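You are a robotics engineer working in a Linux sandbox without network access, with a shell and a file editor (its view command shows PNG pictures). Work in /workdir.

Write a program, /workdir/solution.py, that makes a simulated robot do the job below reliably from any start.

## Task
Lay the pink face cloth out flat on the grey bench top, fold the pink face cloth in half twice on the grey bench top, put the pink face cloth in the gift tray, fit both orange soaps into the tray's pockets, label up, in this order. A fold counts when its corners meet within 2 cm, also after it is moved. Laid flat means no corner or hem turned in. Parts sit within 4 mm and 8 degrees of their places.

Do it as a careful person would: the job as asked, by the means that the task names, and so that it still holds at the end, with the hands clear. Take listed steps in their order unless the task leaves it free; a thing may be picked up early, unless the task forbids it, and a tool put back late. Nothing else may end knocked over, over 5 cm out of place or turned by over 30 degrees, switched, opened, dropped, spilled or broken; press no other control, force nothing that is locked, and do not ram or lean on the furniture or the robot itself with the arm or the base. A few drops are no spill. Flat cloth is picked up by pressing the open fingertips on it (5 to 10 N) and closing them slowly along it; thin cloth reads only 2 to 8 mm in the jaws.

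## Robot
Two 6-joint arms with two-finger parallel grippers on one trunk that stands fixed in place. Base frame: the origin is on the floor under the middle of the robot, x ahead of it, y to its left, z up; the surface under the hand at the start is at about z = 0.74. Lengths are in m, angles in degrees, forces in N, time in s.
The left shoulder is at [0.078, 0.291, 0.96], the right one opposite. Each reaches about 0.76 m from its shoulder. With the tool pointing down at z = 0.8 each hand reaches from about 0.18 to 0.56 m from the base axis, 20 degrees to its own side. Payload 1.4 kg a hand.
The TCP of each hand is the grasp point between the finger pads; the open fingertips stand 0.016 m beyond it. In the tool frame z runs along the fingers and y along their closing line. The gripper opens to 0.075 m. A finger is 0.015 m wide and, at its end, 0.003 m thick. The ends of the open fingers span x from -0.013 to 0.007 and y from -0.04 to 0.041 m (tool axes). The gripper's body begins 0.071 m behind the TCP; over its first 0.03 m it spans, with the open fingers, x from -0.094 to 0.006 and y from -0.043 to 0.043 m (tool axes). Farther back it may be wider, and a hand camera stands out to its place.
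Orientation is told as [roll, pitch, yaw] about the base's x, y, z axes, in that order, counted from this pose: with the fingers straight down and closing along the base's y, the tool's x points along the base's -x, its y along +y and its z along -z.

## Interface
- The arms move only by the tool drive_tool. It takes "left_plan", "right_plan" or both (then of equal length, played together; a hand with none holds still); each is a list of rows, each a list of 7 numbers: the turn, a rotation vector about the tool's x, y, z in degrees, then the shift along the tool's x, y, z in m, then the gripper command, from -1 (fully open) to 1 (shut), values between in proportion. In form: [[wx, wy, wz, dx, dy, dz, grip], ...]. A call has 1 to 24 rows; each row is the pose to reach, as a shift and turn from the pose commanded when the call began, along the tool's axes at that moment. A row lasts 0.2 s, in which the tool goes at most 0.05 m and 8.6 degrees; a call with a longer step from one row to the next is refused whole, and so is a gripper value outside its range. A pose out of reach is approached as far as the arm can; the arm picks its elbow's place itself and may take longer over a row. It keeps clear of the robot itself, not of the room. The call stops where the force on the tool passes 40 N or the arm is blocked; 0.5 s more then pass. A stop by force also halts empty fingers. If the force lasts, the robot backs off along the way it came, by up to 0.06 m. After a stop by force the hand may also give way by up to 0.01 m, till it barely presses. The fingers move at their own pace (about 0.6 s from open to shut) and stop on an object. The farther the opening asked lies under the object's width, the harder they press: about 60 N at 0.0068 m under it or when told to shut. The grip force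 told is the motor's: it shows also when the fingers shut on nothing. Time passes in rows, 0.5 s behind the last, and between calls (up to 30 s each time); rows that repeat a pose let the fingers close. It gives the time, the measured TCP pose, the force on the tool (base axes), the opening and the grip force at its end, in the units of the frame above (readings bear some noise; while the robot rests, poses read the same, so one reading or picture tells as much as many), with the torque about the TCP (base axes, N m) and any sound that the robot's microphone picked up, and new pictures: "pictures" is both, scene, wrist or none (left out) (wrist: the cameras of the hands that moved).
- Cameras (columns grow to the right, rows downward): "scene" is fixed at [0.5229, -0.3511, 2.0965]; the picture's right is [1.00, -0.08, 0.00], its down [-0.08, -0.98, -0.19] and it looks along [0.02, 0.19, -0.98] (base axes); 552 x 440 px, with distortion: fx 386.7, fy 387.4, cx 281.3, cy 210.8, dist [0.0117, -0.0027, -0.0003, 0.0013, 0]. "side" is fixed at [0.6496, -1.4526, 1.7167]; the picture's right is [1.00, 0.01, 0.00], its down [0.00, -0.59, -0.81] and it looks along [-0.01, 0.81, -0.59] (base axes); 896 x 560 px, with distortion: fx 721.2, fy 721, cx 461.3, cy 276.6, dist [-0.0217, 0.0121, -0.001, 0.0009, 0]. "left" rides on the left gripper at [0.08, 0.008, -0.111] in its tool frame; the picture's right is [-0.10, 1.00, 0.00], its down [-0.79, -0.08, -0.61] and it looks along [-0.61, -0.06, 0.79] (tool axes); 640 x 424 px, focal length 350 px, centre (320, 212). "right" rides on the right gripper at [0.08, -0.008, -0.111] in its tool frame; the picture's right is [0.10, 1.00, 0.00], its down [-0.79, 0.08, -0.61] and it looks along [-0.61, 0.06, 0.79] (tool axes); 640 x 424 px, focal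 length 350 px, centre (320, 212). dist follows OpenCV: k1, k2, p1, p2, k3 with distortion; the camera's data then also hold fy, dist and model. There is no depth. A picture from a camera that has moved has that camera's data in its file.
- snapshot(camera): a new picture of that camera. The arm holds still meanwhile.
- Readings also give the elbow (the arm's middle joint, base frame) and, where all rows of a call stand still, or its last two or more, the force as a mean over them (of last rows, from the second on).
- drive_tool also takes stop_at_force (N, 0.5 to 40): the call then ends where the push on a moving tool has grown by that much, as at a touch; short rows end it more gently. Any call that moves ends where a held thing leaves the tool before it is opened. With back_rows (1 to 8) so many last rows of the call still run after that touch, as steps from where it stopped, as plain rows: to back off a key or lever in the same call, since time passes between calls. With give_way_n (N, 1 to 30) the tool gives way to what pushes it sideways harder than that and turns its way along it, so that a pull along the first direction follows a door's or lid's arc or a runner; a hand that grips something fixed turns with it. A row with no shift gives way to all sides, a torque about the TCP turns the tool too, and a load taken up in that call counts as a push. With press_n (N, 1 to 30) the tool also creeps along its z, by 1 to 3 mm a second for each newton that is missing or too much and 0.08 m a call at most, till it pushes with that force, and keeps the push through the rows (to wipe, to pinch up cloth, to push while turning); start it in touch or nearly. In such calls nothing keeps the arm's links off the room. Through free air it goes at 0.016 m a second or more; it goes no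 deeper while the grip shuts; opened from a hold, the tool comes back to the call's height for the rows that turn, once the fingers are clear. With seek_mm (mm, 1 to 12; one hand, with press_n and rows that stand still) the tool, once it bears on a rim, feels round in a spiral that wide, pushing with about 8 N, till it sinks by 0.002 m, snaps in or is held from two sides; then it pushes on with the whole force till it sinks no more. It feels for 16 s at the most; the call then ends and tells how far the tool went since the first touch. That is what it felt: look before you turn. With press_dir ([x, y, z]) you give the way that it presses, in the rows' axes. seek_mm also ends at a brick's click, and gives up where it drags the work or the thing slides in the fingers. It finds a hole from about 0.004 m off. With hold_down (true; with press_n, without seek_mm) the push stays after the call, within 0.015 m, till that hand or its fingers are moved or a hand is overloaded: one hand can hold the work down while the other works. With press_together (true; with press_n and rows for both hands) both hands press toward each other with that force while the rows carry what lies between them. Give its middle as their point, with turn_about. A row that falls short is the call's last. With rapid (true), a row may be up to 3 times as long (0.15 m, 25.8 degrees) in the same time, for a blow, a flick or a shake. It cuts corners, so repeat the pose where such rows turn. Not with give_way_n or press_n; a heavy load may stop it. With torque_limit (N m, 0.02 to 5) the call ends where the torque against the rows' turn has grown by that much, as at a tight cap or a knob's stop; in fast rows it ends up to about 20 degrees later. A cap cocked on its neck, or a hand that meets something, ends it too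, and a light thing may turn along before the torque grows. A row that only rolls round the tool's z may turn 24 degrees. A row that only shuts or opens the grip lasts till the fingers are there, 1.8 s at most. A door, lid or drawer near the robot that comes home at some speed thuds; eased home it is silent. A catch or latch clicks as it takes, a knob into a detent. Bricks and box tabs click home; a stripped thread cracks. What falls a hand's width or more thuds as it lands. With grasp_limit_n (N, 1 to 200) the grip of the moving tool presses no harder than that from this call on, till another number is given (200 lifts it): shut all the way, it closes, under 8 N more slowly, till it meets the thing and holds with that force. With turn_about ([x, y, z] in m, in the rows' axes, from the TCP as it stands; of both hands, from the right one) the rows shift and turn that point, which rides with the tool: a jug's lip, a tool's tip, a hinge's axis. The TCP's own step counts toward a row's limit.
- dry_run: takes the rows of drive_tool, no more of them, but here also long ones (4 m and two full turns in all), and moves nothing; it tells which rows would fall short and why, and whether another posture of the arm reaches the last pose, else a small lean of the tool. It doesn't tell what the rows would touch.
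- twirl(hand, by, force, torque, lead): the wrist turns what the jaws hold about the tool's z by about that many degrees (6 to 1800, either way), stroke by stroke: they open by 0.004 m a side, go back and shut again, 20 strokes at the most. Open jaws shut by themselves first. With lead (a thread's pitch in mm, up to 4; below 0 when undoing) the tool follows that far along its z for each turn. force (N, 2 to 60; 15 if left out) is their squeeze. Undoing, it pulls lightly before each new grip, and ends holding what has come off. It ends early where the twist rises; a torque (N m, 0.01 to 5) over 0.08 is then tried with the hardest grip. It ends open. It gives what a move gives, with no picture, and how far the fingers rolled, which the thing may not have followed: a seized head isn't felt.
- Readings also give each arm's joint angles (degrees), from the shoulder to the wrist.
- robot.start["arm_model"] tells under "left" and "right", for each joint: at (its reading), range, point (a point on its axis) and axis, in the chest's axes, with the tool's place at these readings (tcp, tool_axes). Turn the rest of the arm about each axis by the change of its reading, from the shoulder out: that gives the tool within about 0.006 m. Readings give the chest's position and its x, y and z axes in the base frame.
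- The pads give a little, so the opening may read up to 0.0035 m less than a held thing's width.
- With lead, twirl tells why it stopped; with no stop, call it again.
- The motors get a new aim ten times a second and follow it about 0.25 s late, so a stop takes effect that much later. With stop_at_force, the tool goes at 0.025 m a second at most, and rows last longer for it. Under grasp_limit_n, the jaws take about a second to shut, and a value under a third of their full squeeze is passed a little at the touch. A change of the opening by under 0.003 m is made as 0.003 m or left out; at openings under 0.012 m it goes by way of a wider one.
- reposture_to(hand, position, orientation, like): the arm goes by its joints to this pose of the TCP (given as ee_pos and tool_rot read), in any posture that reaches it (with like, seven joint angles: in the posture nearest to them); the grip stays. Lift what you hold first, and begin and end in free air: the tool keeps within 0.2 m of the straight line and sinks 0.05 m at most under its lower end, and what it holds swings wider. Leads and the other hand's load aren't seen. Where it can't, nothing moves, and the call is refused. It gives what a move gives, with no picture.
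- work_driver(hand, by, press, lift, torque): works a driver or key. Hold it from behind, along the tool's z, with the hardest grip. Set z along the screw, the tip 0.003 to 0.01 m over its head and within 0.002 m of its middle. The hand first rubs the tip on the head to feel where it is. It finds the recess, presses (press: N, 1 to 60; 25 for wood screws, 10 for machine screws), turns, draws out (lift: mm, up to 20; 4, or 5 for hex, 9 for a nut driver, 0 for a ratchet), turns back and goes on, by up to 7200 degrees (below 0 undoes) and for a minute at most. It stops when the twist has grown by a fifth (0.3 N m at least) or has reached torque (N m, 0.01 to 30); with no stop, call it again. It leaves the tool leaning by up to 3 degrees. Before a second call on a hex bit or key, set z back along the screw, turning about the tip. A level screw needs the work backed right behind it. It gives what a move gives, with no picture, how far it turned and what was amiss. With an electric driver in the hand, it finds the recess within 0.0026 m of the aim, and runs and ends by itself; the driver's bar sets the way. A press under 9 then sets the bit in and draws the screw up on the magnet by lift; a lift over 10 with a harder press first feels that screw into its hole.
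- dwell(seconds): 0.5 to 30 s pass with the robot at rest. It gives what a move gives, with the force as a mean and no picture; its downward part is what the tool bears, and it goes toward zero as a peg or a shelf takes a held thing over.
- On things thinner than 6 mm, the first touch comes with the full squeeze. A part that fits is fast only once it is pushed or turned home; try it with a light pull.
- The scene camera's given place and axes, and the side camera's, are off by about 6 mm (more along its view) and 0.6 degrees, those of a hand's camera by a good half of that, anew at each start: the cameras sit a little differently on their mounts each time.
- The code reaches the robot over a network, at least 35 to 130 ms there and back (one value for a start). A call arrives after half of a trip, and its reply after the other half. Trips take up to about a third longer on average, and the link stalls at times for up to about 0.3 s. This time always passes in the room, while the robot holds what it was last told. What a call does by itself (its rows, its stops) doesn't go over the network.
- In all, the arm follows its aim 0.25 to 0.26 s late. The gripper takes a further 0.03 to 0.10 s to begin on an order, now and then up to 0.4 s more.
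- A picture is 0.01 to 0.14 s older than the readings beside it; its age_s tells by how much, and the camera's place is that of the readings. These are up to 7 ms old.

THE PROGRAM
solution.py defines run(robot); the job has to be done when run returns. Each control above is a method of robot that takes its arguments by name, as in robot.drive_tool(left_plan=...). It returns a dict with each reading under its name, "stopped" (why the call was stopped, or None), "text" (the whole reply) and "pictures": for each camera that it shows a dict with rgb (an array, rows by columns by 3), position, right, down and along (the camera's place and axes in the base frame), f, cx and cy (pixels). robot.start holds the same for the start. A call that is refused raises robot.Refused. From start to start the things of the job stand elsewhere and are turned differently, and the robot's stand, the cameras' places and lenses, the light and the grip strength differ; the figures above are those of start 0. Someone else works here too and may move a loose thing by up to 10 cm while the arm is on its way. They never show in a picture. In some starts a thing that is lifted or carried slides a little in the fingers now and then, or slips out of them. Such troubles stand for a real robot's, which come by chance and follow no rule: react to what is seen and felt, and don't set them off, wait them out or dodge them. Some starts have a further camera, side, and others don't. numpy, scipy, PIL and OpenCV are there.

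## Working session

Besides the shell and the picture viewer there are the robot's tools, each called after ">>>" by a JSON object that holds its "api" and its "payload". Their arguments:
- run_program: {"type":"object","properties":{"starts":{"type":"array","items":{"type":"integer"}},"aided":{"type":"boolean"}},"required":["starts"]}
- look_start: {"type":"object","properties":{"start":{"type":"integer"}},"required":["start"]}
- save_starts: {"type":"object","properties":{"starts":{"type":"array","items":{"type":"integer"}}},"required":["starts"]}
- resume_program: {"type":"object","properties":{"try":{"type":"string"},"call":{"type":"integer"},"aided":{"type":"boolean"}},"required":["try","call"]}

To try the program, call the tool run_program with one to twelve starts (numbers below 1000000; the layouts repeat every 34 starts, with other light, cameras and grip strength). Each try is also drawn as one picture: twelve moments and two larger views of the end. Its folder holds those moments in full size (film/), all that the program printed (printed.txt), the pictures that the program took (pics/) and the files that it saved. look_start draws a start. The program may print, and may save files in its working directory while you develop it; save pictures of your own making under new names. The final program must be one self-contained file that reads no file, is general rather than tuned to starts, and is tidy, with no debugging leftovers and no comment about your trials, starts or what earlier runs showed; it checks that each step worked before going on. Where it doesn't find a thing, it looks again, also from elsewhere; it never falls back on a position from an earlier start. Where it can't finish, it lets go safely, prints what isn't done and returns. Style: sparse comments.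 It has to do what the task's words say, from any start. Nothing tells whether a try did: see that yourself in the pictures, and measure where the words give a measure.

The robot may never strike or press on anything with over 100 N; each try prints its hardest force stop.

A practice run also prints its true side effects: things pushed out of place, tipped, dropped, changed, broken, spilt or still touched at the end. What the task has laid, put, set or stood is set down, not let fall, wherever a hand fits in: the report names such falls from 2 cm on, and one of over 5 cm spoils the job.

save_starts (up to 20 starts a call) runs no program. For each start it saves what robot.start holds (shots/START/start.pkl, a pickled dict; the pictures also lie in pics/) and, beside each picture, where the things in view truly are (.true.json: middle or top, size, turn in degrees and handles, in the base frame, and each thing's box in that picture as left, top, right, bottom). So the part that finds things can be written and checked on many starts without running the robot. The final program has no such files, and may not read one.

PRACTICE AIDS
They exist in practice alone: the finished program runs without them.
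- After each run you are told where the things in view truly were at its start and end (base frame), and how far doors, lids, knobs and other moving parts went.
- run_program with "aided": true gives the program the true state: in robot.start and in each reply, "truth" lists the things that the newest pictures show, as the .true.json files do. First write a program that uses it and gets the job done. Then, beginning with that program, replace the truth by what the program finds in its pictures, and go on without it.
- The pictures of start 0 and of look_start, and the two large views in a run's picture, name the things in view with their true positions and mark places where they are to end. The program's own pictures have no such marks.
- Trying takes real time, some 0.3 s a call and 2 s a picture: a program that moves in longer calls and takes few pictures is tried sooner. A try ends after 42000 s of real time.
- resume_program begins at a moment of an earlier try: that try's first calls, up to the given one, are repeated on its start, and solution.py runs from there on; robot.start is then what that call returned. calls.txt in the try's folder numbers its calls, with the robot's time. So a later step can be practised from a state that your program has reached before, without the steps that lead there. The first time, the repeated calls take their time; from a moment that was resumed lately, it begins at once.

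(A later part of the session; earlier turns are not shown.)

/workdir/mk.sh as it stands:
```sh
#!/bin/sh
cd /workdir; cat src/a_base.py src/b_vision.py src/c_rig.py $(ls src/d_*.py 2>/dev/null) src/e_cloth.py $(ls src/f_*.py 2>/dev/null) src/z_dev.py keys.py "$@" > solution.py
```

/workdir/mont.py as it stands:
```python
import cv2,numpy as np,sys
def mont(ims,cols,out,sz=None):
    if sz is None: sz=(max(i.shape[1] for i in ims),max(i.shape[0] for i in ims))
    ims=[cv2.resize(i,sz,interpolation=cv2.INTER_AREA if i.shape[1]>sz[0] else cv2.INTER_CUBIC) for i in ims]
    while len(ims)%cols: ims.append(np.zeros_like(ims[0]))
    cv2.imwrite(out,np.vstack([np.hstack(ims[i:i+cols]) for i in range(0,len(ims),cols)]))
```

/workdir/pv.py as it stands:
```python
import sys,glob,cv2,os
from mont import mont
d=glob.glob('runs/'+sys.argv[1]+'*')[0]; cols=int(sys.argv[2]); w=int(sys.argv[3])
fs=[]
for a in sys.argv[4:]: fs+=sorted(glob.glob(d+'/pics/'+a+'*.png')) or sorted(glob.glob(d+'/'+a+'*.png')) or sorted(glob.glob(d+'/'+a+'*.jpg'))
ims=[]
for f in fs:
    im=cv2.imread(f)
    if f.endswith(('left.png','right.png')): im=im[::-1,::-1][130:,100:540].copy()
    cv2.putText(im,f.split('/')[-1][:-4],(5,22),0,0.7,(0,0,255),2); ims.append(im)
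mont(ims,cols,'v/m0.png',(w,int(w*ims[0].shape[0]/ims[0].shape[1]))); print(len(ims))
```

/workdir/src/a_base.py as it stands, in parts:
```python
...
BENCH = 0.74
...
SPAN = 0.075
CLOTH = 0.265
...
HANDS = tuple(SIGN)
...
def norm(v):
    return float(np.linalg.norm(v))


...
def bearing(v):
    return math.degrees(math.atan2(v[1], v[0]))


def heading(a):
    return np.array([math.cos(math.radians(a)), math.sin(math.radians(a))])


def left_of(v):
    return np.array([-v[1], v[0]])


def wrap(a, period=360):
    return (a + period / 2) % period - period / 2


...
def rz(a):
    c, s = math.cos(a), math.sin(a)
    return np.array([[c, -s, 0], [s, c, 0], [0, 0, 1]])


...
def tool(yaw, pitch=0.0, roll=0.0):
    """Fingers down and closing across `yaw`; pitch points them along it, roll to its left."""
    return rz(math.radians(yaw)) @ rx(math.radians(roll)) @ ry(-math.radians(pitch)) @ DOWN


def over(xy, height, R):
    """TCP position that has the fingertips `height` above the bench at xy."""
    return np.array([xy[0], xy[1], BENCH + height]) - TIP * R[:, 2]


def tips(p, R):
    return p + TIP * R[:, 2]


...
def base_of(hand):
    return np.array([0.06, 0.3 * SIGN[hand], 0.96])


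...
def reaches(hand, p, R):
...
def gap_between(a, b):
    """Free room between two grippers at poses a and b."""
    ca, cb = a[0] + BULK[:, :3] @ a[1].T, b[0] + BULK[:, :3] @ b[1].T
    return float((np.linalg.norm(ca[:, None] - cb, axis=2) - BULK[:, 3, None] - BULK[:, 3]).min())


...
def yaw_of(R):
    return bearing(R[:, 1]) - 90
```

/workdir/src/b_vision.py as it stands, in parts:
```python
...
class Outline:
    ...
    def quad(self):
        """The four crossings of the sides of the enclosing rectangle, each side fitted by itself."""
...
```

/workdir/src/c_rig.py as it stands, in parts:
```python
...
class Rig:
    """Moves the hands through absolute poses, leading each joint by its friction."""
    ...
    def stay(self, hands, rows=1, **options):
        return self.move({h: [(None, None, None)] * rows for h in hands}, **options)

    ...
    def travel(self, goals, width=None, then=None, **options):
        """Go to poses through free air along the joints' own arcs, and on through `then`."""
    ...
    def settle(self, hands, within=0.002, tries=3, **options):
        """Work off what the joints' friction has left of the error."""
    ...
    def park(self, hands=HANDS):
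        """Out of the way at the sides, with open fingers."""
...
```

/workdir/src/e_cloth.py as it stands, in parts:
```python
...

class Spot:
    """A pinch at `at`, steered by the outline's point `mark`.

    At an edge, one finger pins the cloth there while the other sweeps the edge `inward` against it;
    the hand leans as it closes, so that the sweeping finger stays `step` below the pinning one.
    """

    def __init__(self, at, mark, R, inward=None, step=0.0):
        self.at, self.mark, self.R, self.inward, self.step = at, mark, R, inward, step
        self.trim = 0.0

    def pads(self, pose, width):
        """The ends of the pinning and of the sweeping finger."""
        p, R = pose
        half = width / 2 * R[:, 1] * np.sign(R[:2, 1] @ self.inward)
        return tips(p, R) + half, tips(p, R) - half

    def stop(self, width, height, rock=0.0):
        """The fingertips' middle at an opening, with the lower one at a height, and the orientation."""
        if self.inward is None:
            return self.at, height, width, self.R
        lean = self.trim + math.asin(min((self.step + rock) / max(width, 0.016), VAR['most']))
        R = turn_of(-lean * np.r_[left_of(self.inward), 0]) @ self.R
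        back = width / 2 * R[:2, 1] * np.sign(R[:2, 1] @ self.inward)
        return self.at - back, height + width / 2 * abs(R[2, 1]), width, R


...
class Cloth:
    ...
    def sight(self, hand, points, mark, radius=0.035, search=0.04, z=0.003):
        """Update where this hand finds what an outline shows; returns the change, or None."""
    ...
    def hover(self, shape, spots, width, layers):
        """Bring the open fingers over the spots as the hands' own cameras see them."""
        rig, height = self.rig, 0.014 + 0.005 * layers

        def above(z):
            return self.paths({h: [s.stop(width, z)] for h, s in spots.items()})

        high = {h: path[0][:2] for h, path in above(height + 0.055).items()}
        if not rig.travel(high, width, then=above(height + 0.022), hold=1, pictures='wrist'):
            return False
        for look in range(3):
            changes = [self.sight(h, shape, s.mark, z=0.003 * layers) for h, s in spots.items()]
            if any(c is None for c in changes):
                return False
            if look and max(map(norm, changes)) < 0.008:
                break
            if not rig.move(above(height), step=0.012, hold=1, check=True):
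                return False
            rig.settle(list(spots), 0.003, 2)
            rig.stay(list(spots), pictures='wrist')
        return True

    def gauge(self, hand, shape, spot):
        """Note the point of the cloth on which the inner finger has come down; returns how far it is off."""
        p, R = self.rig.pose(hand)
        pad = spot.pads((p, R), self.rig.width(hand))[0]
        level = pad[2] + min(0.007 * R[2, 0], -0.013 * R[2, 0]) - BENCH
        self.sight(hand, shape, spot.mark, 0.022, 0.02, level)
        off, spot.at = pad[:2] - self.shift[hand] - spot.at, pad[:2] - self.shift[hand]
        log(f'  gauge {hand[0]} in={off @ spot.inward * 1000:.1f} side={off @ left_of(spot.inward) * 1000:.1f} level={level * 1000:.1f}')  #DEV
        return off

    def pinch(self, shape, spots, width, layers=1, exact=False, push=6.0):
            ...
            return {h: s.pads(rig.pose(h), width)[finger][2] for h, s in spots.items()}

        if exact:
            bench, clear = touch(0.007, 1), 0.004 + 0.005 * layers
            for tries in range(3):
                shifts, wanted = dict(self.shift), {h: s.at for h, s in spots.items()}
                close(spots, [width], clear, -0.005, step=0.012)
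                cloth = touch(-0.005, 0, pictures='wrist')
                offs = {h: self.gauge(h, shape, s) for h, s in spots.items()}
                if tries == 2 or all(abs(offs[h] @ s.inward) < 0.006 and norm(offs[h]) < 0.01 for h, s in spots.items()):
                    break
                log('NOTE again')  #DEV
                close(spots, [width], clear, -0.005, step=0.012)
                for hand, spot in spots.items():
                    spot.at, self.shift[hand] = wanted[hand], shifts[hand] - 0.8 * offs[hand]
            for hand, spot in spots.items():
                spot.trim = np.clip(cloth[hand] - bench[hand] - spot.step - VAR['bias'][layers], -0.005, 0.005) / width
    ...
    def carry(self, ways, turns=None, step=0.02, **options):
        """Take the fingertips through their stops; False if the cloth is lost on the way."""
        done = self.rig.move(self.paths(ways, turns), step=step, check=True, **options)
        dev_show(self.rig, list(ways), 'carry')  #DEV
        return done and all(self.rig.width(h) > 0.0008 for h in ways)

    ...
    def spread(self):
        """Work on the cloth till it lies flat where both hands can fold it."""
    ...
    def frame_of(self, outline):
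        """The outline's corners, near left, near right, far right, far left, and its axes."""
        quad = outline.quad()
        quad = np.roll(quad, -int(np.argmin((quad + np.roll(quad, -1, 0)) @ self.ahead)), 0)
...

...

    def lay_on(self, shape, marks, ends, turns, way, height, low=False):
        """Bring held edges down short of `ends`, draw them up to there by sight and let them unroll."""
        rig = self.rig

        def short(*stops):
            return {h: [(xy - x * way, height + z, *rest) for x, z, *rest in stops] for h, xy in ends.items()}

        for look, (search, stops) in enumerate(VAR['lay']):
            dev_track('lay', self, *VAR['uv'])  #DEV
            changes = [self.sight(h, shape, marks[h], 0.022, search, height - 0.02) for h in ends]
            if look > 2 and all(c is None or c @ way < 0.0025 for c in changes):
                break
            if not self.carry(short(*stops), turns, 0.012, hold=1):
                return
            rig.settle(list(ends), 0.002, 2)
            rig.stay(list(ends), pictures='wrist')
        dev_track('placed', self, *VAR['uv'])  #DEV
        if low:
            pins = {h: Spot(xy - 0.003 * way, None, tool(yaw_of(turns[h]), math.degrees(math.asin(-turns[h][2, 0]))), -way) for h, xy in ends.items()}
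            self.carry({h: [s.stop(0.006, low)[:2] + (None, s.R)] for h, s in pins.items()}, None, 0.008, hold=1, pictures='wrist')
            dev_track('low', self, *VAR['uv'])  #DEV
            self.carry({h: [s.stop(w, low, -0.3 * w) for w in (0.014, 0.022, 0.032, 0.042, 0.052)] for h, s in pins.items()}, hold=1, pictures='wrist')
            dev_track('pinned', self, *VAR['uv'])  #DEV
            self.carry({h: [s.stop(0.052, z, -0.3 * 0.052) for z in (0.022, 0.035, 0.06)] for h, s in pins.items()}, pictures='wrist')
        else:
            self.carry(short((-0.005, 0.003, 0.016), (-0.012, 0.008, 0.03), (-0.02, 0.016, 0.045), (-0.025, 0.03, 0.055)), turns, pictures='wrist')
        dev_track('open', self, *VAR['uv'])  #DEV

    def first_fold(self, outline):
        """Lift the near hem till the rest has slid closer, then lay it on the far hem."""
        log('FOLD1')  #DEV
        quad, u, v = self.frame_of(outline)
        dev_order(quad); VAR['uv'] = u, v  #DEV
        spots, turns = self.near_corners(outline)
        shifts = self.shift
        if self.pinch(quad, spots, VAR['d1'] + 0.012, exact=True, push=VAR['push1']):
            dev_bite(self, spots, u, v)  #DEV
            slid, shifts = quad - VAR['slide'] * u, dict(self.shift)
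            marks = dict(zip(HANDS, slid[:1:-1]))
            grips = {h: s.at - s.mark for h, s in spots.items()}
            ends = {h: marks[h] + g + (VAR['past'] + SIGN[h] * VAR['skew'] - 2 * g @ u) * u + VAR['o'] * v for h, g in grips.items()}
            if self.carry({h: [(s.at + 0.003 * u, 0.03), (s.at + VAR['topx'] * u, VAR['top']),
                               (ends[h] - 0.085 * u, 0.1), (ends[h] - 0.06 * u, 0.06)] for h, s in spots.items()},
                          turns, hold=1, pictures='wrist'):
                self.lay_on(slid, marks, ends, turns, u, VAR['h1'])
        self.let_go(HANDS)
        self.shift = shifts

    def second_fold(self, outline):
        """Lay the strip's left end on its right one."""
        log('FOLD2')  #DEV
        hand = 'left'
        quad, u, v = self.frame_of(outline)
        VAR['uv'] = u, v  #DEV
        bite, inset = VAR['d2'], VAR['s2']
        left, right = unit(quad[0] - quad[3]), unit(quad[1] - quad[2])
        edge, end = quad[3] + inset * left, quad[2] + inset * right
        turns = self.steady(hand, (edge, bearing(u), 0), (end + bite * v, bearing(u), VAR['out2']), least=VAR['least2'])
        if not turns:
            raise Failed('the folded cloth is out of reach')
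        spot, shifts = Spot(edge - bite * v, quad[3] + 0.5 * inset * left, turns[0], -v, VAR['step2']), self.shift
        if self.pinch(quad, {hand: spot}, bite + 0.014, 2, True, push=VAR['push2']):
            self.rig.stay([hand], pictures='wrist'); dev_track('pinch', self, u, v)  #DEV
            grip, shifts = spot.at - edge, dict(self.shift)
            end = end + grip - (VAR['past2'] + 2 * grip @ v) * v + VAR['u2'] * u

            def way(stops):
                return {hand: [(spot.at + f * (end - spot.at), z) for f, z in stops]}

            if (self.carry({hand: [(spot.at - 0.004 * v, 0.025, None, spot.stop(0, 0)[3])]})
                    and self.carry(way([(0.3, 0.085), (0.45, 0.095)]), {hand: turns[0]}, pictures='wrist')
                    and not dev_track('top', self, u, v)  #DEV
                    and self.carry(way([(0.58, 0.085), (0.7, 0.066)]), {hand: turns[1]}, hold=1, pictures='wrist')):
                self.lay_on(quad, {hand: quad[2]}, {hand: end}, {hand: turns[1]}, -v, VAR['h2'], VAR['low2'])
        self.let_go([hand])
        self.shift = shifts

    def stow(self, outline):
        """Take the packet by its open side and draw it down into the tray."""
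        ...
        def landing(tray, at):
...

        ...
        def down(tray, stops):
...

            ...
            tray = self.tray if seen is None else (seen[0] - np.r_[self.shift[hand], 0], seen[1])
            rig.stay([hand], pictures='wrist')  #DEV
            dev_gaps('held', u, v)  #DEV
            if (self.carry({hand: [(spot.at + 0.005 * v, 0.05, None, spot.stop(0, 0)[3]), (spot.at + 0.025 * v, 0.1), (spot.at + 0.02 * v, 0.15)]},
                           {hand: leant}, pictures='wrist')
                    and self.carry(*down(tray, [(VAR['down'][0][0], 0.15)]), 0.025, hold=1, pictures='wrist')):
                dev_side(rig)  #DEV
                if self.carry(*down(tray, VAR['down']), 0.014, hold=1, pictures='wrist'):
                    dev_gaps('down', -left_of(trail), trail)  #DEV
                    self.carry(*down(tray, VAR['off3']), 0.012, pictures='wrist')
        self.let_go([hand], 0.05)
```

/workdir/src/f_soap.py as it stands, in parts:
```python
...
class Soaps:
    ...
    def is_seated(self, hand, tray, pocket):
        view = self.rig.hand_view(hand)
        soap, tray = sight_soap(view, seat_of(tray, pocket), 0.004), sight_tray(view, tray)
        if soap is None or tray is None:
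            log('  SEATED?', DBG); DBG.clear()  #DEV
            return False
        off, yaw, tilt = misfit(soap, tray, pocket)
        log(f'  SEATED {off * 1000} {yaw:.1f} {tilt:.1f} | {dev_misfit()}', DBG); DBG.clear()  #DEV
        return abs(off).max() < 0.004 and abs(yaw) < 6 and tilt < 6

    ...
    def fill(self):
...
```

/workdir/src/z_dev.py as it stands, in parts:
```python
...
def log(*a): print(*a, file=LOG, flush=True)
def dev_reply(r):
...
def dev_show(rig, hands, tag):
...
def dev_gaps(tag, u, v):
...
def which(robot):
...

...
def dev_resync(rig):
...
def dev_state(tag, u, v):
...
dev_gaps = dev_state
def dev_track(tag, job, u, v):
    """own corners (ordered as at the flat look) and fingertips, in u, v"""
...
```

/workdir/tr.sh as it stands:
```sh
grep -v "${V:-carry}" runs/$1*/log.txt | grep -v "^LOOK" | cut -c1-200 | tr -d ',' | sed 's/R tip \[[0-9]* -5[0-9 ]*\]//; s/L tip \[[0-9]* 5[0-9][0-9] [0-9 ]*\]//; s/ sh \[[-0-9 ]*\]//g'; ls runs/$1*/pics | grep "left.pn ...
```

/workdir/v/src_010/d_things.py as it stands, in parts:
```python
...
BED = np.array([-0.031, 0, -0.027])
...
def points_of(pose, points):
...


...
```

```bash
cd /workdir; cp src/e_cloth.py v/e_cloth_026.py; python3 - <<'E'
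s=open('src/e_cloth.py').read()
def rep(a,b,n=1):
    global s
    assert s.count(a)>=1,(a,s.count(a))
    s=s.replace(a,b)
# heights at which far edges are sighted
rep("changes = [self.sight(h, shape, s.mark, z=0.003 * layers) for h, s in spots.items()]","changes = [self.sight(h, shape, s.mark, z=EDGE[layers]) for h, s in spots.items()]")
rep("def gauge(self, hand, shape, spot):","def gauge(self, hand, shape, spot, layers):")
rep("self.sight(hand, shape, spot.mark, 0.022, 0.02, level)","self.sight(hand, shape, spot.mark, 0.022, 0.02, level + EDGE[layers] - EDGE[1])")
rep("self.gauge(h, shape, s) for","self.gauge(h, shape, s, layers) for")
rep("class Spot:","EDGE = {1: 0.003, 2: 0.013, 3: 0.009, 4: 0.02}\n\n\nclass Spot:")
a=s.index("    def lay_on("); b=s.index("    def first_fold(")
s=s[:a]+'''    def unroll(self, pins, level, width, rock):
        """Undo a pinch: one finger pins the layers down while the other lets their edge out."""
        def stops(pin, widths, lift=0.0):
            return [pin.stop(w, level + lift, rock(w)) for w in widths]

        widths = np.linspace(0.014, width, math.ceil((width - 0.014) / VAR['unstep']) + 1)
        self.carry({h: stops(s, widths) for h, s in pins.items()}, hold=1, push=VAR['unpush'], pictures='wrist')
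        dev_track('pinned', self, *VAR['uv'])  #DEV
        self.carry({h: [stops(s, [width], z)[0] for z in (0.009, 0.022, 0.047)] for h, s in pins.items()}, pictures='wrist')

    def lay_on(self, shape, marks, ends, turns, way, height, layers, low=False):
        """Bring held edges down short of `ends`, draw them up to there by sight and let them unroll."""
        rig = self.rig

        def short(*stops):
            return {h: [(xy - x * way, height + z, *rest) for x, z, *rest in stops] for h, xy in ends.items()}

        for look, (search, stops) in enumerate(VAR['lay']):
            dev_track('lay', self, *VAR['uv'])  #DEV
            if len(ends) == 1: dev_state('watch', *VAR['uv'])  #DEV
            changes = [self.sight(h, shape, marks[h], 0.022, search, EDGE[layers] + 0.001) for h in ends]
            if look > 2 and all(c is None or c @ way < 0.0025 for c in changes):
                break
            if not self.carry(short(*stops), turns, 0.012, hold=1):
                return
            rig.settle(list(ends), 0.002, 2)
            rig.stay(HANDS, pictures='wrist')
        dev_track('placed', self, *VAR['uv'])  #DEV
        if low:
            pins = {h: Spot(xy - 0.003 * way, None, tool(yaw_of(turns[h]), math.degrees(math.asin(-turns[h][2, 0]))), -way) for h, xy in ends.items()}
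            self.carry({h: [s.stop(0.006, low)[:2] + (None, s.R)] for h, s in pins.items()}, None, 0.008, hold=1, pictures='wrist')
            dev_track('low', self, *VAR['uv'])  #DEV
            self.unroll(pins, low, 0.04 + 0.006 * layers, lambda w: -0.3 * w)
        else:
            self.carry(short((-0.005, 0.003, 0.016), (-0.012, 0.008, 0.03), (-0.02, 0.016, 0.045), (-0.025, 0.03, 0.055)), turns, pictures='wrist')
        dev_track('open', self, *VAR['uv'])  #DEV

    def outlook(self, hand, xy, way, slope, distance, other=None):
        """A pose from which a hand's camera looks along `way`, down by `slope`, at a point of the cloth."""
        target = np.r_[xy + self.shift[hand], BENCH + 0.012]
        ray = np.r_[way * math.cos(math.radians(slope)), -math.sin(math.radians(slope))]
        for back, above in itertools.product(np.arange(0, 0.15, 0.02), (26, 20, 32, 14)):
            R = tool(bearing(way), 90 - slope - above)
            p = target - (distance + back) * ray - R @ [0.08, -0.008, -0.111] * 1 if hand == 'right' else target - (distance + back) * ray - R @ [0.08, 0.008, -0.111]
            if (tips(p, R)[2] > BENCH + 0.058 and reaches(hand, p, R)
                    and (other is None or gap_between((p, R), other) > 0.03)):
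                return p, R
        return None

'''+s[b:]
rep("self.lay_on(slid, marks, ends, turns, u, VAR['h1'])","self.lay_on(slid, marks, ends, turns, u, VAR['h1'], 1, VAR['low1'])")
rep("-v, VAR['h2'], VAR['low2'])","-v, VAR['h2'], 2, VAR['low2'])")
rep("""            def way(stops):
                return {hand: [(spot.at""","""            post = self.outlook('right', quad[2] - VAR['post'] * u, v, 32, 0.26, (over(end + self.shift[hand] - 0.015 * v, 0.03, turns[1]), turns[1]))
            log('  post', post and (post[0], round(norm(post[0][:2] - quad[2]), 3)))  #DEV
            if post:
                self.rig.travel({'right': post}, SPAN)

            def way(stops):
                return {hand: [(spot.at""")
rep("""                    and self.carry(way([(0.58, 0.085), (0.7, 0.066)]), {hand: turns[1]}, hold=1, pictures='wrist')):
""","""                    and self.carry(way([(0.58, 0.085), (0.7, 0.066)]), {hand: turns[1]}, hold=1)):
                self.rig.stay(HANDS, pictures='wrist')
""")
rep("""                    dev_gaps('down', -left_of(trail), trail)  #DEV
                    self.carry(*down(tray, VAR['off3']), 0.012, pictures='wrist')
""","""                    VAR['uv'] = -left_of(trail), trail; dev_gaps('down', *VAR['uv'])  #DEV
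                    end, trail = landing(tray, spot.at)
                    pin = Spot(end, None, rz(math.radians(bearing(trail) - bearing(v))) @ spot.R, trail, VAR['unstep3'])
                    pin.trim, width = spot.trim, bite + 0.016
                    self.carry({hand: [pin.stop(0.011, VAR['low3'])[:2] + (None, pin.stop(0.011, 0)[3])]}, None, 0.008, hold=1, pictures='wrist')
                    dev_gaps('low', *VAR['uv']); dev_show(rig, hand, 'low')  #DEV
                    self.unroll({hand: pin}, VAR['low3'], width, lambda w: 0.0)
""")
open('src/e_cloth.py','w').write(s)
s=open('src/f_soap.py').read()
rep("return abs(off).max() < 0.004 and abs(yaw) < 6 and tilt < 6","return abs(off[:2]).max() < 0.004 and off[2] < 0.0025 and abs(yaw) < 6 and tilt < 10")
open('src/f_soap.py','w').write(s)
E
cat > src/x14.py <<'E'

def defaults():
    VAR.update(k=1, attempts=10, corner=15, soap_attempts=5, looks=5, feel=4.0, bias={1:0.001,2:0.001,4:-0.003}, low1=0, low2=0.013, unstep=0.009, unpush=0.0, post=0.01,
               o=-0.0105, past=-0.0035, skew=-0.002, slide=0.115, top=0.145, topx=-0.04, push1=6.0, step1=0.003, most=0.72, d1=0.027, s1=0.022, least=14, h1=0.024, shut=0.0012,
               lay=((0.06, [(0.045, 0.018), (0.028, 0.004)]), (0.03, [(0.008, 0)]), (0.02, [(0, 0)]), (0.02, [(-0.001, 0)]), (0.02, [(-0.001, 0)])), d2=0.034, s2=0.05, step2=0.006, least2=0, h2=0.03, out2=20, past2=-0.002, u2=0.002, push2=8.0,
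               d3=0.046, step3=0.012, out3=35, back3=-0.005, s3=0.045, push3=8.0, down=[(0.06,0.15),(0.055,0.105),(0.035,0.07),(0.012,0.042),(0,0.026)], unstep3=0.006, low3=0.006)
def views(job, targets, u, v, tag, slopes):
    for slope in slopes:
        goals={h:job.outlook(h,xy,way,slope,0.17) for h,(xy,way) in targets.items()}; goals={h:g for h,g in goals.items() if g}
        if goals and job.rig.travel(goals,SPAN,hold=1,pictures='wrist'): dev_state(f'{tag}{slope}',u,v)
        else: log('  no view',tag,slope)
def after_stow(job):
    o=job.look(); a=bearing(job.tray[0]-base_of('right'))+35; w=heading(a+wrap(bearing(job.tray[1][:,0])-a,90)); dev_state('stow',-left_of(w),w)
    d=o.centre-points_of(job.tray,BED)[:2]; q=o.quad(); log('off centre',(d@-left_of(w)).round(3),(d@w).round(3),round(wrap(bearing(q[1]-q[0])-bearing(w),90)),'area',round(o.area/CLOTH**2,3)); return o,norm(d),w
def run(robot):
    try: main(robot)
    except Exception: log('  | EXC',traceback.format_exc()[-600:])
E
cat > src/x17.py <<'E'
def main(robot):
    dev_reply(robot.start); defaults()
    rig=Rig(robot); dev_resync(rig); job=Cloth(rig)
    o=job.look(); q,u,v=job.frame_of(o); oc=np.array(TRUTH['pink face cloth']['own_corners']); A,B,C,D=np.argsort(oc[:,2])
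    VAR['pairs']=dict(left=(C,D),right=(B,A)); VAR['order']=[C,B,A,D]; dev_state('fold2',u,v)
    job.stow(o); o,_,w=after_stow(job); q=o.quad(); c=q[np.argmax(q@(-left_of(w)-w))]
    views(job,{'right':(c,w)},-left_of(w),w,'tray',(46,68))
E
./mk.sh src/x14.py src/x17.py; SEQ="[4,4,4]" python3 fake.py 4; grep EXC -A8 log.txt; tail -5 log.txt | cut -c1-200; sed -n 140,147p runs/026_start10/calls.txt
```

```text
4 50.6
LOOK t=44/1 area=0.27 angles=[96, 93, 92, 89] open=0.48 top=0.793 oc=[[0.624, 0.242, 0.742], [0.502, 0.247, 0.746], [0.527, 0.112, 0.743], [0.686, 0.118, 0.743]]
ST stow B[109, -120] C[134, 37] D[-29, -119] max=225 z [2, 3, 3, 6] A [-117, 659] top 53 t=44
off centre -0.301 0.019 -11 area 0.265
ST tray46 B[109, -120] C[134, 37] D[-29, -119] max=225 z [2, 3, 3, 6] A [-117, 659] top 53 t=49
ST tray68 B[109, -120] C[134, 37] D[-29, -119] max=225 z [2, 3, 3, 6] A [-117, 659] top 53 t=51
140 171.4 s dry_run
141 172.8 s drive_tool
142 173.8 s drive_tool
143 173.8 s dry_run
144 179.0 s drive_tool
145 179.1 s snapshot
146 179.6 s dry_run
147 184.7 s drive_tool
```

>>> {"api": "resume_program", "payload": {"try": "026_start10", "call": 145, "aided": true}}

```text
start 10: the program ran to its end; ended at 226 s after 38 calls; force stops 0; side effects: none; picture: runs/027_start10/film.png
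truly, at the start (base frame, m): pink face cloth middle [0.613, 0.449, 0.758], its own corners [[0.604, 0.473, 0.743], [0.485, 0.457, 0.745], [0.521, 0.416, 0.761], [0.678, 0.367, 0.743]], 39% lying open; grey bench top top [0.595, -0.03, 0.74], turned -90.0 degrees; gift tray top [0.557, -0.184, 0.745], turned -140.0 degrees; wooden gift tray middle [0.534, -0.204, 0.756], turned -140.0 degrees; lemongrass guest soap middle [0.284, -0.128, 0.754], turned -98.0 degrees; lemongrass guest soap middle [0.274, -0.206, 0.754], turned -98.0 degrees; white soap tray middle [0.279, -0.167, 0.744], turned -98.0 degrees
truly, at the end (base frame, m): pink face cloth middle [0.575, -0.197, 0.76], its own corners [[0.574, -0.272, 0.778], [0.57, -0.289, 0.764], [0.566, -0.285, 0.752], [0.579, -0.277, 0.749]], 26% lying open; grey bench top top [0.595, -0.03, 0.74], turned -90.0 degrees; gift tray top [0.557, -0.184, 0.745], turned -140.0 degrees; wooden gift tray middle [0.534, -0.204, 0.756], turned -140.0 degrees; lemongrass guest soap middle [0.284, -0.128, 0.754], turned -98.0 degrees; lemongrass guest soap middle [0.274, -0.206, 0.754], turned -98.0 degrees; white soap tray middle [0.279, -0.167, 0.744], turned -98.0 degrees; masking tape middle [0.915, -0.54, 0.752], turned 90.0 degrees
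```

```bash
cd /workdir; V="carry\|touch" sh tr.sh 027
```

```text
ST fold2 B[0 -8] C[8 -7] D[-5 6] max=18 z [3 8 14 27] A [478 -7] top 43 t=179
STOW
  tray [-0.297 -0.956 -0.769]
  sight right [-7.  3.] [0. 0.] 0.97
  sight right [-3. -1.] [-7.  3.] 0.97
  sight right [-7.  2.] [-10.   2.] 0.92
  gauge r in=2.3 side=-6.8 level=12.3
  LEVEL r layers=4 bench=3.2 step=9.4 trim=0.3
  pinch   t=202 r p=[0.44  0.025 0.761] e=[ 4.3 -7.8  8.4] rot=[46.  1. -3.] F=[-6. -9. 17.] w=0.0112 ff=50.0
ST held B[-1 -6] C[9 -18] D[-4 -18] max=20 z [3 3 9 34] A [486 34] top 48 t=203
ST down B[-2 -6] C[8 -13] D[-1 -9] max=16 z [20 20 33 58] A [570 297] top 62 t=212
ST low B[-2 -6] C[10 -12] D[0 -3] max=15 z [17 17 32 56] A [574 301] top 62 t=214
  low     t=214 r p=[ 0.577 -0.22   0.781] e=[17.9  6.  17.7] rot=[ 27.  -2. -51.] F=[-10.  -2.   4.] w=0.0103 ff=45.1
TR pinned L tip [-276 497 171] C [591 272 30] D [578 288 42] | R tip [535 286 18] B [586 271 17] A [584 278 14] top 47
ST stow B[-2 -15] C[4 -15] D[-7 -1] max=17 z [9 12 24 38] A [581 272] top 45 t=222
off centre 0.026 0.002 3 area 0.273
ST tray46 B[-2 -15] C[4 -15] D[-7 -1] max=17 z [9 12 24 38] A [581 272] top 45 t=226
  no view tray 68
177r 179r 185r 190r 193r 195r 197r 200r 202r 205r 207r 213r 
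```

```bash
cd /workdir; python3 pv.py 027_start10 3 480 179_r 185_r 190_r 200_r 207_r 213_r
```

```text
6
```

View /workdir/v/m0.png

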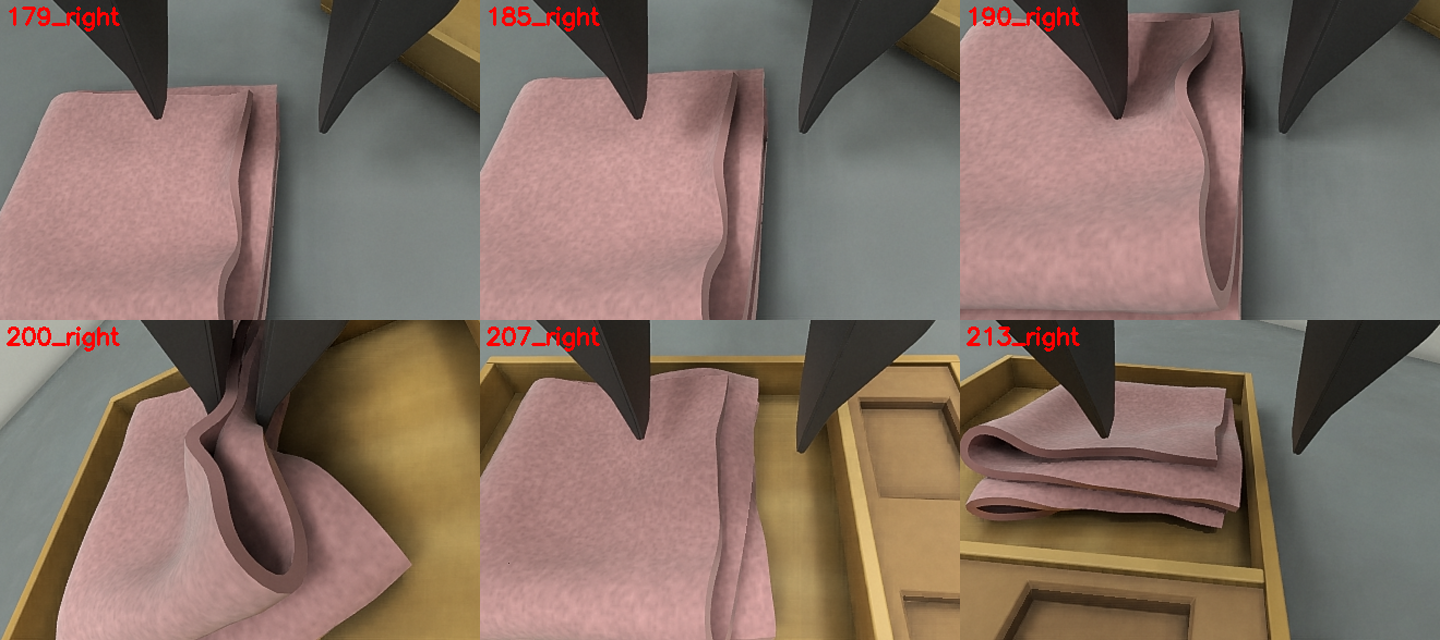

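```bash
cd /workdir; grep "carry\|touch\| low " runs/027_start10/log.txt | cut -c1-130
```

```text
  touch   t=194 r p=[0.433 0.002 0.767] e=[-2.1 -2.6  1.7] rot=[16. -1. -2.] F=[8. 5. 2.] w=0.064 ff=0.2
  touch   t=198 r p=[0.435 0.011 0.765] e=[-0.1  4.3  4.4] rot=[ 6. -2. -2.] F=[3. 1. 8.] w=0.064 ff=0.1
  carry   t=205 r p=[0.437 0.059 0.905] e=[1.7 3.7 2. ] rot=[36. -2. -2.] F=[-2.  0. -5.] w=0.0107 ff=48.1
  carry   t=208 r p=[ 0.605 -0.185  0.902] e=[-1.   0.8 -0.8] rot=[ 35.  -3. -51.] F=[-12.  -0.  -2.] w=0.0105 ff=45.6
  carry   t=212 r p=[ 0.567 -0.223  0.785] e=[6.9 1.8 6. ] rot=[ 36.  -3. -52.] F=[2. 1. 3.] w=0.0105 ff=45.9
  carry   t=214 r p=[ 0.577 -0.22   0.781] e=[17.9  6.  17.7] rot=[ 27.  -2. -51.] F=[-10.  -2.   4.] w=0.0103 ff=45.1
ST low B[-2, -6] C[10, -12] D[0, -3] max=15 z [17, 17, 32, 56] A [574, 301] top 62 t=214
  low     t=214 r p=[ 0.577 -0.22   0.781] e=[17.9  6.  17.7] rot=[ 27.  -2. -51.] F=[-10.  -2.   4.] w=0.0103 ff=45.1
  carry   t=216 r p=[ 0.558 -0.233  0.774] e=[16.1  6.2  9. ] rot=[ 10.  -3. -52.] F=[-6. -1.  1.] w=0.0622 ff=1.3
  carry   t=217 r p=[ 0.545 -0.237  0.811] e=[ 3.   1.7 -1.1] rot=[  6.  -2. -52.] F=[-1.  0. -4.] w=0.062 ff=0.1
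```

```bash
cd /workdir; python3 - <<'E'
s=open('src/e_cloth.py').read()
a="self.carry({hand: [pin.stop(0.011, VAR['low3'])[:2] + (None, pin.stop(0.011, 0)[3])]}, None, 0.008, hold=1, pictures='wrist')"
assert a in s
s=s.replace(a,"self.carry({hand: [pin.stop(0.011, VAR['low3'] + 0.007)[:2] + (None, pin.stop(0.011, 0)[3])]}, None, 0.008, hold=1, pictures='wrist')")
s=s.replace("self.unroll({hand: pin}, VAR['low3'], width, lambda w: 0.0)","self.unroll({hand: pin}, VAR['low3'], width, lambda w: 0.0, VAR['unpush'])")
s=s.replace("def unroll(self, pins, level, width, rock):","def unroll(self, pins, level, width, rock, push=0.0):").replace("hold=1, push=VAR['unpush'], pictures","hold=1, push=push, pictures")
open('src/e_cloth.py','w').write(s)
s=open('src/x14.py').read()
s=s.replace("unpush=0.0","unpush=1.5").replace("low3=0.006","low3=0.013").replace("(0.012,0.042),(0,0.026)]","(0.012,0.046),(0.002,0.032)]")
open('src/x14.py','w').write(s)
E
cat > src/x15.py <<'E'
STARTS=[2,3,12,19,22,26,5,9,10,8,4,33]
def main(robot):
    dev_reply(robot.start); n=which(robot); i=STARTS.index(n) if n in STARTS else 0; defaults()
    V=dict(low1=[0,0.008][i%2]); VAR.update(V); log('VAR',V)
    rig=Rig(robot); job=Cloth(rig)
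    for _ in range(2):
        VAR['pairs']=None
        o=job.spread(); q,u,v=job.frame_of(o)
        job.first_fold(o); o=job.look()
        if o.area<0.58*CLOTH**2: break
    else: return
    q,u,v=job.frame_of(o); dev_state('fold1',u,v)
    views(job,dict(left=(q[3],-v),right=(q[2],v)),u,v,'strip',(35,55)); rig.park(['right'])
    for _ in range(2):
        job.second_fold(o); o=job.look(); dev_state('fold2',u,v)
        if o.area<0.34*CLOTH**2: break
    else: return
    q,u,v=job.frame_of(o)
    views(job,dict(right=(q[2],v)),u,v,'pack',(30,48,68))
    job.stow(o); o,_,w=after_stow(job); q=o.quad(); c=q[np.argmax(q@(-left_of(w)-w))]
    views(job,{'right':(c,w)},-left_of(w),w,'tray',(38,55))
    if i%3==1 or n==22: Soaps(rig).fill()
    rig.park()
E
./mk.sh src/x14.py src/x15.py; SEQ="[2,3,4,4]" python3 fake.py 4; grep EXC -A8 log.txt | cut -c1-200; grep "no view\|post" log.txt
```

```text
4 203.00000000000009
  | EXC Traceback (most recent call last):
  File "<string>", line 1731, in run
  File "<string>", line 1754, in main
  File "<string>", line 1627, in fill
  File "<string>", line 1466, in survey
  File "<string>", line 697, in search
Failed: a soap is not to be seen

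  post (array([ 0.455, -0.146,  0.905]), 0.165)
  no view pack 68
```

```bash
cd /workdir; sed -i 's/(30,48,68)/(30,46,60)/' src/x15.py; ./mk.sh src/x14.py src/x15.py; SEQ="[2,3,4,4]" python3 fake.py 2; grep EXC -A8 log.txt | cut -c1-200; grep "no view\|post" log.txt
```

```text
2 167.00000000000006
  post (array([ 0.452, -0.143,  0.905]), 0.16)
```

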